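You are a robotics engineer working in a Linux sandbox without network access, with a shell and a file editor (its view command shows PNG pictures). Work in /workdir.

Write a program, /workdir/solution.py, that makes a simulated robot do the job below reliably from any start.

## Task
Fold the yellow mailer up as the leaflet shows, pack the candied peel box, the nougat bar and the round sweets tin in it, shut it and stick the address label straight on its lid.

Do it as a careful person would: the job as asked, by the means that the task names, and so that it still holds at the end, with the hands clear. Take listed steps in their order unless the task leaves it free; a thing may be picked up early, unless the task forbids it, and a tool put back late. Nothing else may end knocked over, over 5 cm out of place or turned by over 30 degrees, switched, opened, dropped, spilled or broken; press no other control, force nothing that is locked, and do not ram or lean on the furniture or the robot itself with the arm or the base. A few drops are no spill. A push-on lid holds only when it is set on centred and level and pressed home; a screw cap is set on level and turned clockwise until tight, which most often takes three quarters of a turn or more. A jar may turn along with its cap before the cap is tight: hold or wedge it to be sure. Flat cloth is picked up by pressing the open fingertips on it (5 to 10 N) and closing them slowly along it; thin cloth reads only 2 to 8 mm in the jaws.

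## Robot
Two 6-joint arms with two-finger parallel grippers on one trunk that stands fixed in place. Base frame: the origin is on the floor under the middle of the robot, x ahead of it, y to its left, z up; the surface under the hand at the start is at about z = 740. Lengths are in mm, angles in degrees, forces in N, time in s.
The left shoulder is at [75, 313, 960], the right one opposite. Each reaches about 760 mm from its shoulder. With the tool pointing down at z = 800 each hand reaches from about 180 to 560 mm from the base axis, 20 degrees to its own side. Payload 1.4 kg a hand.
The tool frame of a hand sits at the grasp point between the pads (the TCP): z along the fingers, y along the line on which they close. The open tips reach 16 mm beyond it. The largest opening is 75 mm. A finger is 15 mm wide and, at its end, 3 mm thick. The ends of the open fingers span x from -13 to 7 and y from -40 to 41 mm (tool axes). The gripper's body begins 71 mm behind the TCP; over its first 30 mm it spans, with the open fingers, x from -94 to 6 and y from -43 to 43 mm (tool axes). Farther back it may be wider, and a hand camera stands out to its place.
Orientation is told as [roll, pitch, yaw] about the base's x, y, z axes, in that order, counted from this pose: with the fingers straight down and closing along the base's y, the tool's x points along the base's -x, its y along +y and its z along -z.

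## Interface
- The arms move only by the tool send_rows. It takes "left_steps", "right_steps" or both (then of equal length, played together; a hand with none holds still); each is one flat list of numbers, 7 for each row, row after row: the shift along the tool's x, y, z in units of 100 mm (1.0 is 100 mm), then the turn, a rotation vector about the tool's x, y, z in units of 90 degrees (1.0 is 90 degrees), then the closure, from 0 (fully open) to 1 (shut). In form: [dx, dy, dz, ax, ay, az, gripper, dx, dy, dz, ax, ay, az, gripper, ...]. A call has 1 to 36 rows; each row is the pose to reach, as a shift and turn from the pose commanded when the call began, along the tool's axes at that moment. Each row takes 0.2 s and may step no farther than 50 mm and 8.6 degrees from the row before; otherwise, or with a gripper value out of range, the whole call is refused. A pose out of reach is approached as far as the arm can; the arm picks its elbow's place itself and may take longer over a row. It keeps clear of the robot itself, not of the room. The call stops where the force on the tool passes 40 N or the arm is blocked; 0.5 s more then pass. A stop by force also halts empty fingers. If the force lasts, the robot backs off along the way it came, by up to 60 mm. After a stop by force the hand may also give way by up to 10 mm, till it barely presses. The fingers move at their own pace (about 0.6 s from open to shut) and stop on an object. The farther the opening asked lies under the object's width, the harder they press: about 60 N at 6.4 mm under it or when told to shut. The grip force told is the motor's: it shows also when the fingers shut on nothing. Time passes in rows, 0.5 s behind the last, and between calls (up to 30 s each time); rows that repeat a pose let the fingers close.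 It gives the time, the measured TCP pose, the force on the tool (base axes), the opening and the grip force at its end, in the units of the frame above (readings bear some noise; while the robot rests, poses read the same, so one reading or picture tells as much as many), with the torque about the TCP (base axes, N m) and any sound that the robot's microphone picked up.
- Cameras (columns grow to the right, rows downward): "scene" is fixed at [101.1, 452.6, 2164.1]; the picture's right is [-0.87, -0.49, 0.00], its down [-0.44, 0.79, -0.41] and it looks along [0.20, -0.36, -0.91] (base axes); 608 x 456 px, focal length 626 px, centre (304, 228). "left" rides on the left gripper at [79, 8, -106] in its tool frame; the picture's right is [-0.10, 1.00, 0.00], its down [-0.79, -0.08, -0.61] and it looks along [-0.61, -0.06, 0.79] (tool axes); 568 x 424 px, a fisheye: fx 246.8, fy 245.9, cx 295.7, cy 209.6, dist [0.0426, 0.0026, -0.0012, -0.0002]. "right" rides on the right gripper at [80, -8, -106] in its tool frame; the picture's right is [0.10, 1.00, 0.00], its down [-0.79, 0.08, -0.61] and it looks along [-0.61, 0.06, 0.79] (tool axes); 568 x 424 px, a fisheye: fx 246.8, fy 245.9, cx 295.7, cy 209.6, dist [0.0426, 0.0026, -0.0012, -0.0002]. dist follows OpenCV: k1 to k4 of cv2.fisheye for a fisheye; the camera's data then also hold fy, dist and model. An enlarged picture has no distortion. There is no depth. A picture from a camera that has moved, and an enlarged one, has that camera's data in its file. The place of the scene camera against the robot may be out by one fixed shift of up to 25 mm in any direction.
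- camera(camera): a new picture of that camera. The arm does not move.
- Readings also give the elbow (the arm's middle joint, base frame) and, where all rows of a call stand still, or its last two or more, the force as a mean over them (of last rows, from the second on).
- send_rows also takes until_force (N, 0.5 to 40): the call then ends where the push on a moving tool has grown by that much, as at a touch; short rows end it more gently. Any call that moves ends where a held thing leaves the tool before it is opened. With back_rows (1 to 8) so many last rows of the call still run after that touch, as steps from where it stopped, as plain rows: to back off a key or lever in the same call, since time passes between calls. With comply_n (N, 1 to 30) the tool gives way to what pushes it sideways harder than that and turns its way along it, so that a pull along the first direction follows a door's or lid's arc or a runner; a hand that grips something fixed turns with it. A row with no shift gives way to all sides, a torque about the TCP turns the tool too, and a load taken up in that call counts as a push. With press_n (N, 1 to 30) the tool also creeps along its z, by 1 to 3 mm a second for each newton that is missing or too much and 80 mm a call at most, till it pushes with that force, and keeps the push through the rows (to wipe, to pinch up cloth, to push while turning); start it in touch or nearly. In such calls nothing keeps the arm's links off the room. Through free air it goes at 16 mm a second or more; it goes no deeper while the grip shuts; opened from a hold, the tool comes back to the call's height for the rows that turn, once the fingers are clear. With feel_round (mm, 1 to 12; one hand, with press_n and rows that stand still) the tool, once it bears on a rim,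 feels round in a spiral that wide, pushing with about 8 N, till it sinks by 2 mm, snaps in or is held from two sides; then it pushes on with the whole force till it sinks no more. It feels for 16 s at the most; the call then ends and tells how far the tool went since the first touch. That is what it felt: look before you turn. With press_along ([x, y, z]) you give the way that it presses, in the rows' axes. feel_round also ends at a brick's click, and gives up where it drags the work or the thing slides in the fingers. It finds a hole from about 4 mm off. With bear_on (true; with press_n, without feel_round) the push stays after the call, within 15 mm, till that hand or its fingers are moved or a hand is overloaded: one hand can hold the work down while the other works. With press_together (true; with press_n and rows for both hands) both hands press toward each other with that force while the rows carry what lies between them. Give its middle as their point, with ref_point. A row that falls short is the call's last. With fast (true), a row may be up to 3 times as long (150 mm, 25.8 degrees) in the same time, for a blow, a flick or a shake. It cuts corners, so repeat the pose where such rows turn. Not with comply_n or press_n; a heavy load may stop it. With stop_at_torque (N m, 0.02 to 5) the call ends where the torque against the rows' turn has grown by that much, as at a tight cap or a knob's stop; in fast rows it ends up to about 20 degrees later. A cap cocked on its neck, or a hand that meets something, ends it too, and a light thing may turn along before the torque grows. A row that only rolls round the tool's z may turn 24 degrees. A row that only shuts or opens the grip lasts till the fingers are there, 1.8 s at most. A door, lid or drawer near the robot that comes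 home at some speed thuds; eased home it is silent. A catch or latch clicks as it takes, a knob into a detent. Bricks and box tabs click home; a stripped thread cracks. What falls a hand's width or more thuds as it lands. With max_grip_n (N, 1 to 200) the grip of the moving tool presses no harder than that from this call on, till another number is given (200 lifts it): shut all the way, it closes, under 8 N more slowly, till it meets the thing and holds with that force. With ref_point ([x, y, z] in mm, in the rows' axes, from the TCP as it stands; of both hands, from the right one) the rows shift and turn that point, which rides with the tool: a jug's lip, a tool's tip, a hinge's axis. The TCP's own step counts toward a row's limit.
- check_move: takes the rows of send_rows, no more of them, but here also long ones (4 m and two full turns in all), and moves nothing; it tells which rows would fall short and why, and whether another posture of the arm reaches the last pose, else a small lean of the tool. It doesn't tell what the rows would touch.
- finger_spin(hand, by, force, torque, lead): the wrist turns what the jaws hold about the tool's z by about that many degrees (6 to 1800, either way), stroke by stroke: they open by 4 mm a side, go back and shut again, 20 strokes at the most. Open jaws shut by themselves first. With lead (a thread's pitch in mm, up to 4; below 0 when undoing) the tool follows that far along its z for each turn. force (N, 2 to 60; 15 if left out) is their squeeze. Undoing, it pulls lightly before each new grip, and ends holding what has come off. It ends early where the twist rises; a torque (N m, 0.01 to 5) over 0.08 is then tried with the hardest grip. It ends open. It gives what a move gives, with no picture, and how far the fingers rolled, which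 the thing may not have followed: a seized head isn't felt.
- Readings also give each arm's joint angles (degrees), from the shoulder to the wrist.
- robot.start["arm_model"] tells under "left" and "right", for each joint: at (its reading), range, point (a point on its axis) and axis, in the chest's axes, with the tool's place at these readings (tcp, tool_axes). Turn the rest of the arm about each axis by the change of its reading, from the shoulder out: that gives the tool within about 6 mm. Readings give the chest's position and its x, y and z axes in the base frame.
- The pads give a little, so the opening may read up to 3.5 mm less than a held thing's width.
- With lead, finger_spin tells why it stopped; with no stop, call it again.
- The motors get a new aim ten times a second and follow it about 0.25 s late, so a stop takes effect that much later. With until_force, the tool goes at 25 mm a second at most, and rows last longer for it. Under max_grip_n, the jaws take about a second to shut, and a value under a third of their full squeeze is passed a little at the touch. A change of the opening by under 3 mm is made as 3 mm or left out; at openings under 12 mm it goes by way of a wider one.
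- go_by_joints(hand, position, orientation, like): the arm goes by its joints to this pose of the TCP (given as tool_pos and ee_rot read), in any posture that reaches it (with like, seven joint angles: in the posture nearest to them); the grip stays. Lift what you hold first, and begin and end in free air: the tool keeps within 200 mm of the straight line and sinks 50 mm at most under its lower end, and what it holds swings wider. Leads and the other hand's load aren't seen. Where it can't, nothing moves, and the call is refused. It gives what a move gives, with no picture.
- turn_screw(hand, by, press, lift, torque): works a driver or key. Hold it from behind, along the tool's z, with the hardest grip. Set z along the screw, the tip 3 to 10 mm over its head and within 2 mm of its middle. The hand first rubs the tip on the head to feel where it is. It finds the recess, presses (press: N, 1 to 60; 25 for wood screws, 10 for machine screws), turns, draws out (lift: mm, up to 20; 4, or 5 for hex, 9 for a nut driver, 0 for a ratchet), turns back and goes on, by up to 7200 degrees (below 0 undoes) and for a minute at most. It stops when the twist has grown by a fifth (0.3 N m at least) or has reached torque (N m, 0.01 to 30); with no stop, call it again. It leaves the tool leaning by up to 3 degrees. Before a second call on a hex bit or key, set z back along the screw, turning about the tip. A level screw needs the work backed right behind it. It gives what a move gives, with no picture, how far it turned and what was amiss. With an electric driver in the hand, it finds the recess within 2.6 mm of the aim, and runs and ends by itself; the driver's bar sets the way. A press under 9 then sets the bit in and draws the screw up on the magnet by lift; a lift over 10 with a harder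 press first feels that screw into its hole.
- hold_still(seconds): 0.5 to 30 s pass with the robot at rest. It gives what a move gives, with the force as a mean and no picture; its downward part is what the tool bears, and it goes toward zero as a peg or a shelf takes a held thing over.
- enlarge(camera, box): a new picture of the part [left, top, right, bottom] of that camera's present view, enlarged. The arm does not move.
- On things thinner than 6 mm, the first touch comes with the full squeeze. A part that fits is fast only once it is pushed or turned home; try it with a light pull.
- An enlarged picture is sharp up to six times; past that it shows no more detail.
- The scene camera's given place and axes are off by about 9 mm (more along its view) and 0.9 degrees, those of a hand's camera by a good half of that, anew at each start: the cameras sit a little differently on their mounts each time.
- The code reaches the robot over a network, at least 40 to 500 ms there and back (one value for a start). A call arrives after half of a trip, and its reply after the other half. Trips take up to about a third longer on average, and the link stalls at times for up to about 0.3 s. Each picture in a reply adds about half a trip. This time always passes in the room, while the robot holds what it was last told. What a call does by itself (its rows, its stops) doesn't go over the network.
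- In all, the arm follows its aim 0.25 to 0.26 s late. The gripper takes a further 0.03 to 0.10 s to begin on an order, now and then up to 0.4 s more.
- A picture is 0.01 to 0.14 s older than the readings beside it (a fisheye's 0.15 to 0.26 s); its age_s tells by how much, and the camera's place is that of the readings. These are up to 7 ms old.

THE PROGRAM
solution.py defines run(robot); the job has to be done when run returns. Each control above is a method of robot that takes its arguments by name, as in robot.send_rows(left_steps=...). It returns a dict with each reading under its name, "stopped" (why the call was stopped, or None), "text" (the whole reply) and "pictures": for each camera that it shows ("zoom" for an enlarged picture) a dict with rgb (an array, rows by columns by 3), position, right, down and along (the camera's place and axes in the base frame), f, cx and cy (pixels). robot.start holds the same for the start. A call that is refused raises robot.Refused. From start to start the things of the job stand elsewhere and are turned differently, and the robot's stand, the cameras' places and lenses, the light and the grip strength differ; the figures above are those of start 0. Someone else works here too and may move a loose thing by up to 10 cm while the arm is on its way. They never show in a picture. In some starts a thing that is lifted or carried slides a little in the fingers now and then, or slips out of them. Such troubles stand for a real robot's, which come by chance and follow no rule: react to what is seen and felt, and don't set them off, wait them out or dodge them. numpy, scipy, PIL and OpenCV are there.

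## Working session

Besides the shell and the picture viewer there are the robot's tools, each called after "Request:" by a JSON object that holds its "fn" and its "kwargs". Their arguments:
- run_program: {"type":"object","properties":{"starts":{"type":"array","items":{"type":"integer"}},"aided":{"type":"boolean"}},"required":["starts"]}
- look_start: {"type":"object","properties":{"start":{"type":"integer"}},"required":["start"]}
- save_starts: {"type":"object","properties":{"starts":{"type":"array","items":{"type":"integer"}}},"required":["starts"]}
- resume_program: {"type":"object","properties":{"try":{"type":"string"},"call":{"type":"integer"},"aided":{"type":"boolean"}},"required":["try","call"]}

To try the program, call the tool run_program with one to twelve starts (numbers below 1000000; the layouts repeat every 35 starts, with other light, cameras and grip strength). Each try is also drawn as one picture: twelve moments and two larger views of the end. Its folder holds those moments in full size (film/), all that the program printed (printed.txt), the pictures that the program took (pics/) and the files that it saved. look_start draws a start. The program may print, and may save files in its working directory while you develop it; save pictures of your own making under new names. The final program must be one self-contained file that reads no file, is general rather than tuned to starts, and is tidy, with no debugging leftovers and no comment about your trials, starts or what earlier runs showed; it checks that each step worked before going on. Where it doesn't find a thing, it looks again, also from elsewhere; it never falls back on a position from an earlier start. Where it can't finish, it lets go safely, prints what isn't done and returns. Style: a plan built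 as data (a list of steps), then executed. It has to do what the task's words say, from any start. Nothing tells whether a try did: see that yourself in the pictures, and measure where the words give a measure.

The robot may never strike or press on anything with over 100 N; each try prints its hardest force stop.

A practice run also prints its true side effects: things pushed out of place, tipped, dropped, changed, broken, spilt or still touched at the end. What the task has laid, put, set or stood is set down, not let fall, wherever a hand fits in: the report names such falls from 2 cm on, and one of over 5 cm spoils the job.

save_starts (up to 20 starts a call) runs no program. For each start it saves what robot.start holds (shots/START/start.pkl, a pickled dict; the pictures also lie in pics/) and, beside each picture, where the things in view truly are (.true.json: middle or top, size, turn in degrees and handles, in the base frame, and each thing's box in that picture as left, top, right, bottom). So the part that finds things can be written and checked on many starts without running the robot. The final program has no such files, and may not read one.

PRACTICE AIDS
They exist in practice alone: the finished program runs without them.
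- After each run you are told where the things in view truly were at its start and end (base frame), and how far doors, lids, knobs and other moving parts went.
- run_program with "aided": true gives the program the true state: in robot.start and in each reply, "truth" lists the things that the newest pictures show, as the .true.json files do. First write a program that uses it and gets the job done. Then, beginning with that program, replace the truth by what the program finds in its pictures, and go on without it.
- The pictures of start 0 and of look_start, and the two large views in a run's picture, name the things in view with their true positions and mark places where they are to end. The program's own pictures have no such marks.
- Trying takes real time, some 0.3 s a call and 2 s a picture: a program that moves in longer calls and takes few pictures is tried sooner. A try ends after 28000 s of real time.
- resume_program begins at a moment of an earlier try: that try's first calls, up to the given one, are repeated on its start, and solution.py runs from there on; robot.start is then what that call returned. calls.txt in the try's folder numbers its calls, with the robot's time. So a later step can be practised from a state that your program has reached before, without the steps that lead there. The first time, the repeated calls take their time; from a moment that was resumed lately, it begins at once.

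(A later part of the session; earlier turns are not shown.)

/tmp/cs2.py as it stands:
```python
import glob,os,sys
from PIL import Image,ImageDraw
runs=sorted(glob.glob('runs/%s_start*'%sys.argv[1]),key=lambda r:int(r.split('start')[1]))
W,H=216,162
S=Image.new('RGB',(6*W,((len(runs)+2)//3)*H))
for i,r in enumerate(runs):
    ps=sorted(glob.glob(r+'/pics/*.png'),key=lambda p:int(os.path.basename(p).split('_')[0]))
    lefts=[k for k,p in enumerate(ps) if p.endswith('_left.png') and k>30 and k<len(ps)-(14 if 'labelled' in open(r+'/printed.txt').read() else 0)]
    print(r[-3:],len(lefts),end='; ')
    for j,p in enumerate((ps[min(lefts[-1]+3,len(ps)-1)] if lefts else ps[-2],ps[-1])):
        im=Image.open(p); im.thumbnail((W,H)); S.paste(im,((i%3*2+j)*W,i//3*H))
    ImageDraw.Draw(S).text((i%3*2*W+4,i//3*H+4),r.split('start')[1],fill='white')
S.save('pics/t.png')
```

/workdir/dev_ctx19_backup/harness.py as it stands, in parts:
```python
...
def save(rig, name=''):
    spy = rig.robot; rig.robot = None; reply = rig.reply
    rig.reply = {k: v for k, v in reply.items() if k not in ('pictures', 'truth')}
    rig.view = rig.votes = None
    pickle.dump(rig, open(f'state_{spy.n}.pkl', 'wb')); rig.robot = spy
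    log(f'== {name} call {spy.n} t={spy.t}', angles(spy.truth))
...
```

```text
truly, at the start (base frame, mm): yellow mailer middle [435.0, -54.0, 741.0], turned -87.0 degrees; candied peel box middle [536.0, 330.0, 757.0], turned -19.0 degrees; yellow mailer inside top [439.0, -54.0, 743.0], turned -87.0 degrees; nougat bar middle [556.0, 408.0, 757.0], turned -12.0 degrees; round sweets tin middle [516.0, 253.0, 757.0], turned -15.0 degrees; address label middle [438.0, -421.0, 815.0], turned -90.0 degrees; yellow mailer right front ear middle [352.0, -168.0, 741.0], turned to -0.0 degrees (shut 90.0, open 0.0); yellow mailer front wall middle [345.0, -59.0, 741.0], turned to 0.0 degrees (shut 90.0, open 0.0); yellow mailer right outer wall middle [442.0, -179.0, 741.0], turned to -0.0 degrees (shut 90.0, open 0.0); yellow mailer right wall top middle [444.0, -219.0, 741.0], turned to 0.0 degrees (shut 90.0, open 0.0); yellow mailer left front ear middle [340.0, 50.0, 741.0], turned to -0.0 degrees (shut 90.0, open 0.0); yellow mailer right inner wall middle [446.0, -258.0, 741.0], turned to 0.0 degrees (shut 90.0, open 0.0); yellow mailer left outer wall middle [428.0, 70.0, 741.0], turned to -0.0 degrees (shut 90.0, open 0.0); yellow mailer right back ear middle [530.0, -158.0, 741.0], turned to 0.0 degrees (shut 90.0, open 0.0); yellow mailer back wall middle [525.0, -49.0, 741.0], turned to -0.0 degrees (shut 90.0, open 0.0); yellow mailer left wall top middle [426.0, 110.0, 741.0], turned to 0.0 degrees (shut 90.0, open 0.0)
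truly, at the end (base frame, mm): nougat bar middle [384.0, 13.0, 768.0], turned -90.0 degrees; address label middle [395.0, -8.0, 814.0], turned -89.0 degrees; label feeder middle [481.0, -421.0, 777.0], turned -90.0 degrees; order board middle [536.0, 330.0, 744.0], turned -15.0 degrees; yellow mailer left wall top middle [392.0, 96.0, 815.0], turned to 86.7 degrees (shut 90.0, open 0.0); yellow mailer left outer wall middle [392.0, 100.0, 778.0], turned to 89.6 degrees (shut 90.0, open 0.0)
truly, parts that move: yellow mailer right front ear turns from 90 (shut) to 0 (open) degrees: -0 at the start, -4.6 to 162.7 on the way, 89.5 at the end; yellow mailer front wall turns from 90 (shut) to 0 (open) degrees: 0 at the start, 0 to 138.1 on the way, 89.3 at the end; yellow mailer right outer wall turns from 90 (shut) to 0 (open) degrees: -0 at the start, -0 to 90.4 on the way, 89.6 at the end; yellow mailer right wall top turns from 90 (shut) to 0 (open) degrees: 0 at the start, -0.4 to 90.4 on the way, 90.1 at the end; yellow mailer left front ear turns from 90 (shut) to 0 (open) degrees: -0 at the start, -4.6 to 160.2 on the way, 89.5 at the end; yellow mailer right inner wall turns from 90 (shut) to 0 (open) degrees: 0 at the start, 0 to 132.9 on the way, 89.3 at the end; yellow mailer left outer wall turns from 90 (shut) to 0 (open) degrees: -0 at the start, -0 to 90.8 on the way, 89.6 at the end; yellow mailer right back ear turns from 90 (shut) to 0 (open) degrees: 0 at the start, -6.7 to 156.2 on the way, 89.5 at the end
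The mailer is folded, packed, shut and labelled.

start 295: the program ran to its end; ended at 1341 s after 563 calls; force stops 0; side effects: none; picture: runs/105_start295/film.png
truly, at the start (base frame, mm): yellow mailer middle [365.0, 0.0, 741.0], turned -78.0 degrees; candied peel box middle [430.0, 344.0, 757.0], turned 8.0 degrees; yellow mailer inside top [369.0, 1.0, 743.0], turned -78.0 degrees; nougat bar middle [413.0, 422.0, 757.0], turned 15.0 degrees; round sweets tin middle [446.0, 266.0, 757.0], turned 12.0 degrees; address label middle [344.0, -397.0, 815.0], turned -119.0 degrees; yellow mailer right front ear middle [300.0, -124.0, 741.0], turned to -0.0 degrees (shut 90.0, open 0.0); yellow mailer front wall middle [277.0, -18.0, 741.0], turned to 0.0 degrees (shut 90.0, open 0.0); yellow mailer right outer wall middle [391.0, -122.0, 741.0], turned to -0.0 degrees (shut 90.0, open 0.0); yellow mailer right wall top middle [399.0, -161.0, 741.0], turned to 0.0 degrees (shut 90.0, open 0.0); yellow mailer right inner wall middle [407.0, -199.0, 741.0], turned to 0.0 degrees (shut 90.0, open 0.0); yellow mailer right back ear middle [475.0, -88.0, 741.0], turned to 0.0 degrees (shut 90.0, open 0.0); yellow mailer back wall middle [454.0, 19.0, 741.0], turned to -0.0 degrees (shut 90.0, open 0.0); yellow mailer left front ear middle [256.0, 89.0, 741.0], turned to -0.0 degrees (shut 90.0, open 0.0); yellow mailer left outer wall middle [340.0, 123.0, 741.0], turned to -0.0 degrees (shut 90.0, open 0.0); yellow mailer left back ear middle [431.0, 125.0, 741.0], turned to 0.0 degrees (shut 90.0, open 0.0)
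truly, at the end (base frame, mm): yellow mailer middle [396.0, 12.0, 741.0], turned -93.0 degrees; nougat bar middle [389.0, 14.0, 768.0], turned -93.0 degrees; address label middle [399.0, -6.0, 814.0], turned -93.0 degrees; label feeder middle [381.0, -418.0, 777.0], turned -119.0 degrees; order board middle [430.0, 344.0, 744.0], turned 12.0 degrees; yellow mailer left wall top middle [401.0, 97.0, 815.0], turned to 87.3 degrees (shut 90.0, open 0.0); yellow mailer left front ear middle [370.0, 99.0, 777.0], turned to 89.5 degrees (shut 90.0, open 0.0); yellow mailer left outer wall middle [401.0, 101.0, 778.0], turned to 89.6 degrees (shut 90.0, open 0.0); yellow mailer left inner wall middle [400.0, 93.0, 779.0], turned to 92.2 degrees (shut 90.0, open 0.0)
truly, parts that move: yellow mailer right front ear turns from 90 (shut) to 0 (open) degrees: -0 at the start, -4.4 to 162.3 on the way, 89.7 at the end; yellow mailer front wall turns from 90 (shut) to 0 (open) degrees: 0 at the start, 0 to 138 on the way, 89.3 at the end; yellow mailer right outer wall turns from 90 (shut) to 0 (open) degrees: -0 at the start, -0.1 to 90.4 on the way, 89.6 at the end; yellow mailer right wall top turns from 90 (shut) to 0 (open) degrees: 0 at the start, -0.8 to 90.2 on the way, 89.8 at the end; yellow mailer right inner wall turns from 90 (shut) to 0 (open) degrees: 0 at the start, 0 to 133 on the way, 89.6 at the end; yellow mailer right back ear turns from 90 (shut) to 0 (open) degrees: 0 at the start, -5.9 to 155.7 on the way, 89.5 at the end; yellow mailer back wall turns from 90 (shut) to 0 (open) degrees: -0 at the start, -0 to 138.7 on the way, 91 at the end; yellow mailer left front ear turns from 90 (shut) to 0 (open) degrees: -0 at the start, -4.4 to 163.7 on the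 way, 89.5 at the end
The mailer is folded, packed, shut and labelled.

start 297: the program ran to its end; ended at 1126 s after 583 calls; force stops 0; side effects: none; picture: runs/105_start297/film.png
truly, at the start (base frame, mm): yellow mailer middle [339.0, 13.0, 741.0], turned -68.0 degrees; candied peel box middle [353.0, 367.0, 757.0], turned -109.0 degrees; yellow mailer inside top [343.0, 14.0, 743.0], turned -68.0 degrees; nougat bar middle [430.0, 346.0, 757.0], turned -102.0 degrees; round sweets tin middle [275.0, 388.0, 757.0], turned -105.0 degrees; address label middle [287.0, -336.0, 815.0], turned -120.0 degrees; order board middle [353.0, 367.0, 744.0], turned -105.0 degrees; yellow mailer front wall middle [255.0, -21.0, 741.0], turned to 0.0 degrees (shut 90.0, open 0.0); yellow mailer right front ear middle [297.0, -121.0, 741.0], turned to -0.0 degrees (shut 90.0, open 0.0); yellow mailer right outer wall middle [386.0, -103.0, 741.0], turned to -0.0 degrees (shut 90.0, open 0.0); yellow mailer left front ear middle [216.0, 81.0, 741.0], turned to -0.0 degrees (shut 90.0, open 0.0); yellow mailer right wall top middle [400.0, -140.0, 741.0], turned to 0.0 degrees (shut 90.0, open 0.0); yellow mailer left inner wall middle [263.0, 202.0, 741.0], turned to 0.0 degrees (shut 90.0, open 0.0); yellow mailer back wall middle [423.0, 47.0, 741.0], turned to -0.0 degrees (shut 90.0, open 0.0); yellow mailer left outer wall middle [293.0, 129.0, 741.0], turned to -0.0 degrees (shut 90.0, open 0.0); yellow mailer right back ear middle [462.0, -55.0, 741.0], turned to 0.0 degrees (shut 90.0, open 0.0)
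truly, at the end (base frame, mm): yellow mailer middle [395.0, 22.0, 741.0], turned -89.0 degrees; nougat bar middle [385.0, 26.0, 768.0], turned 90.0 degrees; address label middle [401.0, -4.0, 814.0], turned -89.0 degrees; label feeder middle [324.0, -357.0, 777.0], turned -120.0 degrees; order board middle [353.0, 367.0, 744.0], turned -105.0 degrees; yellow mailer left wall top middle [394.0, 107.0, 815.0], turned to 86.4 degrees (shut 90.0, open 0.0); yellow mailer left outer wall middle [394.0, 110.0, 778.0], turned to 89.6 degrees (shut 90.0, open 0.0)
truly, parts that move: yellow mailer front wall turns from 90 (shut) to 0 (open) degrees: 0 at the start, 0 to 139 on the way, 89.3 at the end; yellow mailer right front ear turns from 90 (shut) to 0 (open) degrees: -0 at the start, -5.9 to 162.8 on the way, 89.6 at the end; yellow mailer right outer wall turns from 90 (shut) to 0 (open) degrees: -0 at the start, -0.1 to 90.4 on the way, 89.6 at the end; yellow mailer left front ear turns from 90 (shut) to 0 (open) degrees: -0 at the start, -5.9 to 158.5 on the way, 89.5 at the end; yellow mailer right wall top turns from 90 (shut) to 0 (open) degrees: 0 at the start, -0.6 to 89.9 on the way, 89.7 at the end; yellow mailer left inner wall turns from 90 (shut) to 0 (open) degrees: 0 at the start, 0 to 125.3 on the way, 93 at the end; yellow mailer back wall turns from 90 (shut) to 0 (open) degrees: -0 at the start, -0 to 139.9 on the way, 91 at the end; yellow mailer left outer wall turns from 90 (shut) to 0 (open) degrees: -0 at the start, -0 to 90.9 on the way, 89.6 at the end
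The mailer is folded, packed, shut and labelled.

start 298: the program ran to its end; ended at 1125 s after 573 calls; force stops 0; side effects: none; picture: runs/105_start298/film.png
truly, at the start (base frame, mm): yellow mailer middle [387.0, -3.0, 741.0], turned -113.0 degrees; candied peel box middle [334.0, 364.0, 757.0], turned 102.0 degrees; yellow mailer inside top [390.0, -5.0, 743.0], turned -113.0 degrees; nougat bar middle [257.0, 342.0, 757.0], turned 109.0 degrees; round sweets tin middle [411.0, 386.0, 757.0], turned 106.0 degrees; address label middle [371.0, -424.0, 815.0], turned -82.0 degrees; yellow mailer right front ear middle [262.0, -68.0, 741.0], turned to -0.0 degrees (shut 90.0, open 0.0); yellow mailer right outer wall middle [337.0, -118.0, 741.0], turned to -0.0 degrees (shut 90.0, open 0.0); yellow mailer right wall top middle [321.0, -155.0, 741.0], turned to 0.0 degrees (shut 90.0, open 0.0); order board middle [334.0, 364.0, 744.0], turned 106.0 degrees; yellow mailer front wall middle [304.0, 32.0, 741.0], turned to 0.0 degrees (shut 90.0, open 0.0); yellow mailer right inner wall middle [306.0, -191.0, 741.0], turned to 0.0 degrees (shut 90.0, open 0.0); yellow mailer left front ear middle [348.0, 132.0, 741.0], turned to -0.0 degrees (shut 90.0, open 0.0); yellow mailer right back ear middle [425.0, -139.0, 741.0], turned to 0.0 degrees (shut 90.0, open 0.0); yellow mailer back wall middle [470.0, -39.0, 741.0], turned to -0.0 degrees (shut 90.0, open 0.0); yellow mailer left inner wall middle [468.0, 184.0, 741.0], turned to 0.0 degrees (shut 90.0, open 0.0)
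truly, at the end (base frame, mm): yellow mailer middle [424.0, 15.0, 741.0], turned -65.0 degrees; nougat bar middle [418.0, 15.0, 768.0], turned 115.0 degrees; address label middle [435.0, -2.0, 814.0], turned -66.0 degrees; label feeder middle [413.0, -418.0, 777.0], turned -82.0 degrees; order board middle [334.0, 364.0, 744.0], turned 106.0 degrees; yellow mailer left wall top middle [388.0, 92.0, 815.0], turned to 90.1 degrees (shut 90.0, open 0.0)
truly, parts that move: yellow mailer right front ear turns from 90 (shut) to 0 (open) degrees: -0 at the start, -5.8 to 162.4 on the way, 89.6 at the end; yellow mailer right outer wall turns from 90 (shut) to 0 (open) degrees: -0 at the start, -0 to 90.4 on the way, 89.6 at the end; yellow mailer right wall top turns from 90 (shut) to 0 (open) degrees: 0 at the start, -0.3 to 89.7 on the way, 88.6 at the end; yellow mailer front wall turns from 90 (shut) to 0 (open) degrees: 0 at the start, 0 to 138.9 on the way, 89.3 at the end; yellow mailer right inner wall turns from 90 (shut) to 0 (open) degrees: 0 at the start, 0 to 132.2 on the way, 90.8 at the end; yellow mailer left front ear turns from 90 (shut) to 0 (open) degrees: -0 at the start, -5.8 to 165 on the way, 89.6 at the end; yellow mailer right back ear turns from 90 (shut) to 0 (open) degrees: 0 at the start, -8.1 to 156.9 on the way, 89.5 at the end; yellow mailer back wall turns from 90 (shut) to 0 (open) degrees: -0 at the start, -0 to 140.2 on the way, 91 at the end
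The mailer is folded, packed, shut and labelled.

start 299: the program ran to its end; ended at 1132 s after 578 calls; force stops 0; side effects: none; picture: runs/105_start299/film.png
truly, at the start (base frame, mm): yellow mailer middle [382.0, -4.0, 741.0], turned -62.0 degrees; candied peel box middle [371.0, 425.0, 757.0], turned 115.0 degrees; yellow mailer inside top [386.0, -3.0, 743.0], turned -62.0 degrees; nougat bar middle [301.0, 386.0, 757.0], turned 122.0 degrees; round sweets tin middle [441.0, 464.0, 757.0], turned 119.0 degrees; address label middle [437.0, -338.0, 815.0], turned -95.0 degrees; label feeder middle [480.0, -342.0, 777.0], turned -95.0 degrees; order board middle [371.0, 425.0, 744.0], turned 119.0 degrees; yellow mailer right front ear middle [354.0, -142.0, 741.0], turned to -0.0 degrees (shut 90.0, open 0.0); yellow mailer right inner wall middle [476.0, -185.0, 741.0], turned to 0.0 degrees (shut 90.0, open 0.0); yellow mailer right wall top middle [458.0, -151.0, 741.0], turned to 0.0 degrees (shut 90.0, open 0.0); yellow mailer right outer wall middle [440.0, -115.0, 741.0], turned to -0.0 degrees (shut 90.0, open 0.0); yellow mailer front wall middle [302.0, -46.0, 741.0], turned to 0.0 degrees (shut 90.0, open 0.0); yellow mailer left inner wall middle [288.0, 177.0, 741.0], turned to 0.0 degrees (shut 90.0, open 0.0); blue t-shirt middle [691.0, -351.0, 776.0], its own corners (two of the hem, then the upper outer ends) [[612.0, -355.0, 745.0], [684.0, -347.0, 745.0], [740.0, -449.0, 745.0], [636.0, -274.0, 745.0]], the middle of its top edge [775.0, -374.0, 749.0], 20% lying open; t-shirt basket middle [688.0, -360.0, 775.0], turned -90.0 degrees
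truly, at the end (base frame, mm): yellow mailer middle [396.0, 21.0, 741.0], turned -89.0 degrees; nougat bar middle [384.0, 28.0, 768.0], turned 90.0 degrees; address label middle [401.0, 6.0, 814.0], turned -88.0 degrees; order board middle [371.0, 425.0, 744.0], turned 119.0 degrees; label feeder middle [480.0, -342.0, 777.0], turned -95.0 degrees; yellow mailer left wall top middle [395.0, 106.0, 814.0], turned to 90.9 degrees (shut 90.0, open 0.0); yellow mailer left front ear middle [364.0, 106.0, 777.0], turned to 89.5 degrees (shut 90.0, open 0.0); yellow mailer left outer wall middle [395.0, 110.0, 778.0], turned to 89.6 degrees (shut 90.0, open 0.0)
truly, parts that move: yellow mailer right front ear turns from 90 (shut) to 0 (open) degrees: -0 at the start, -6.7 to 162.9 on the way, 89.6 at the end; yellow mailer right inner wall turns from 90 (shut) to 0 (open) degrees: 0 at the start, 0 to 132.3 on the way, 90.5 at the end; yellow mailer right wall top turns from 90 (shut) to 0 (open) degrees: 0 at the start, -0.3 to 90.2 on the way, 89 at the end; yellow mailer right outer wall turns from 90 (shut) to 0 (open) degrees: -0 at the start, -0.1 to 90.4 on the way, 89.6 at the end; yellow mailer front wall turns from 90 (shut) to 0 (open) degrees: 0 at the start, 0 to 139.7 on the way, 89.3 at the end; yellow mailer left inner wall turns from 90 (shut) to 0 (open) degrees: 0 at the start, 0 to 124.6 on the way, 88.5 at the end; yellow mailer left wall top turns from 90 (shut) to 0 (open) degrees: 0 at the start, -0.2 to 92.6 on the way, 90.9 at the end; yellow mailer left outer wall turns from 90 (shut) to 0 (open) degrees: -0 at the start, -0 to 91 on the way, 89.6 at the end
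The mailer is folded, packed, shut and labelled.
```

```bash
cd /workdir && cp solution.py final_105_ok.py && cmp solution.py runs/105_start299/solution.py && echo same && python3 /tmp/cs2.py 105 && cp pics/t.png pics/t2.png && python3 - <<'E'
import glob,os
from PIL import Image,ImageDraw
runs=sorted(glob.glob('runs/105_start*'))
W,H=380,285
S=Image.new('RGB',(4*W,3*H))
for i,r in enumerate(runs):
    p=sorted(glob.glob(r+'/pics/*.png'),key=lambda p:int(os.path.basename(p).split('_')[0]))[-1]
    im=Image.open(p); w,h=im.size; im=im.crop((int(w*.16),int(h*.14),int(w*.84),int(h*.88))).resize((W,H)); S.paste(im,(i%4*W,i//4*H))
    ImageDraw.Draw(S).text((i%4*W+4,i//4*H+4),r[-3:],fill='white')
S.save('pics/t.png')
E
```

```text
same
286 6; 288 6; 289 6; 290 6; 291 6; 292 6; 293 6; 294 6; 295 6; 297 6; 298 6; 299 6; 
```

View /workdir/pics/t2.png

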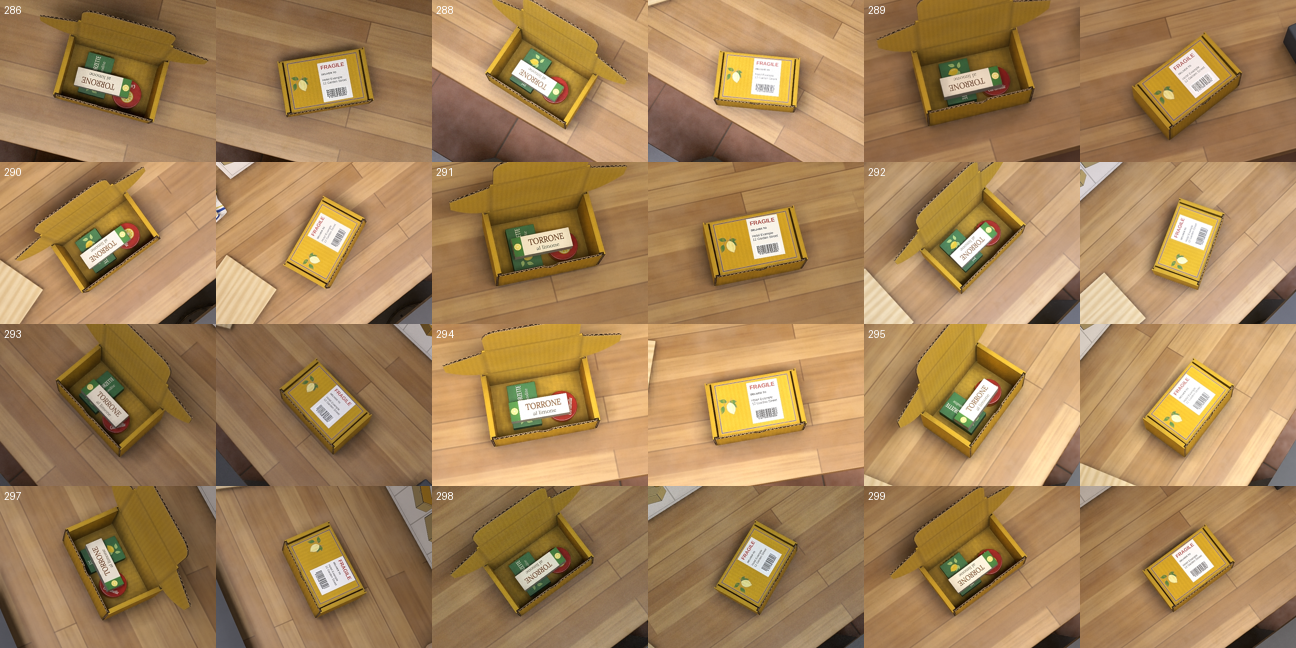

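View /workdir/pics/t.png

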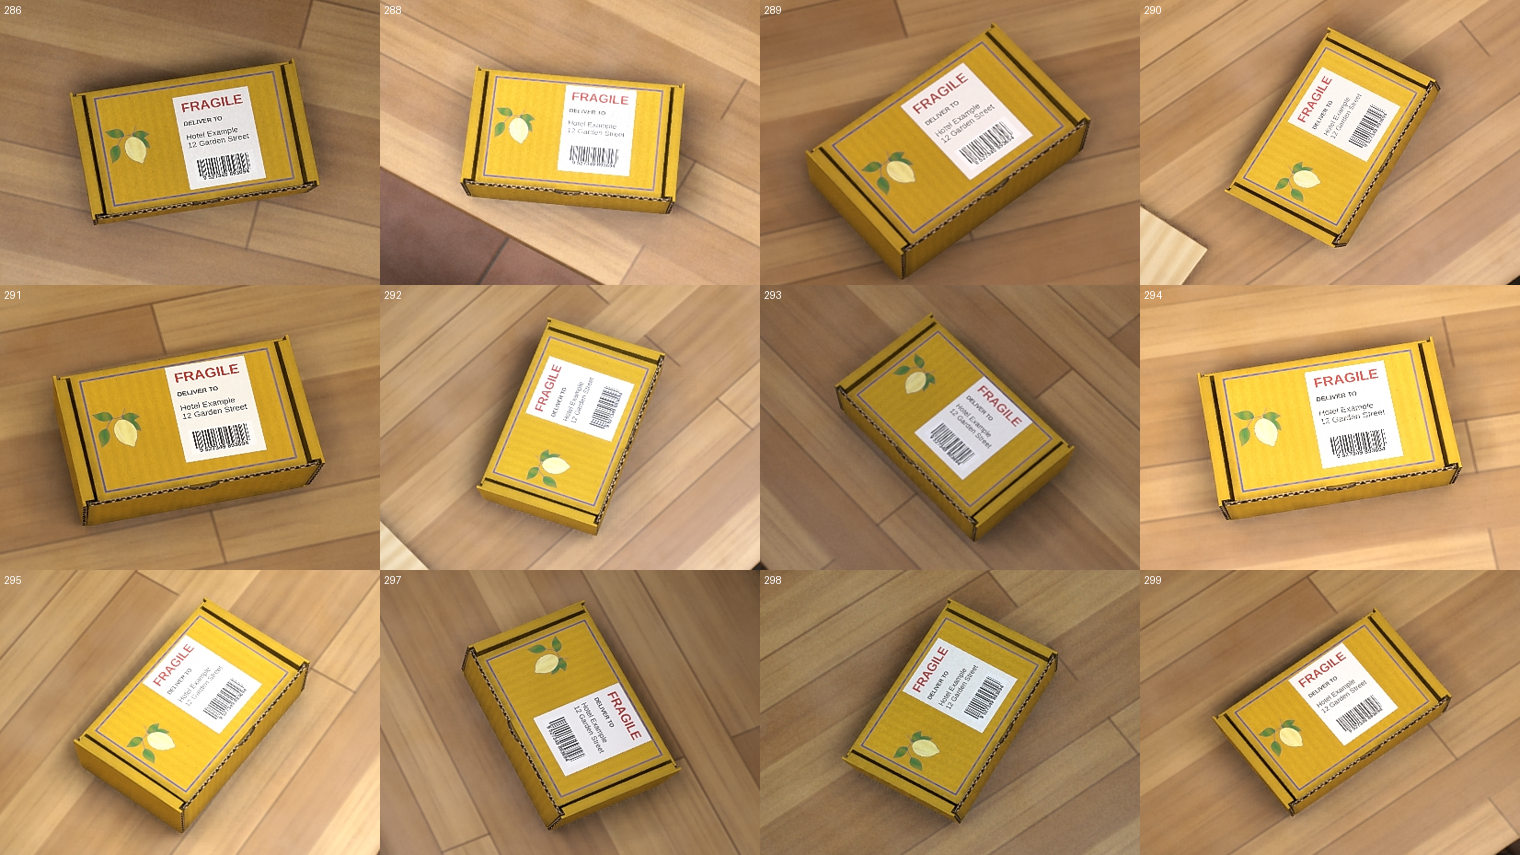

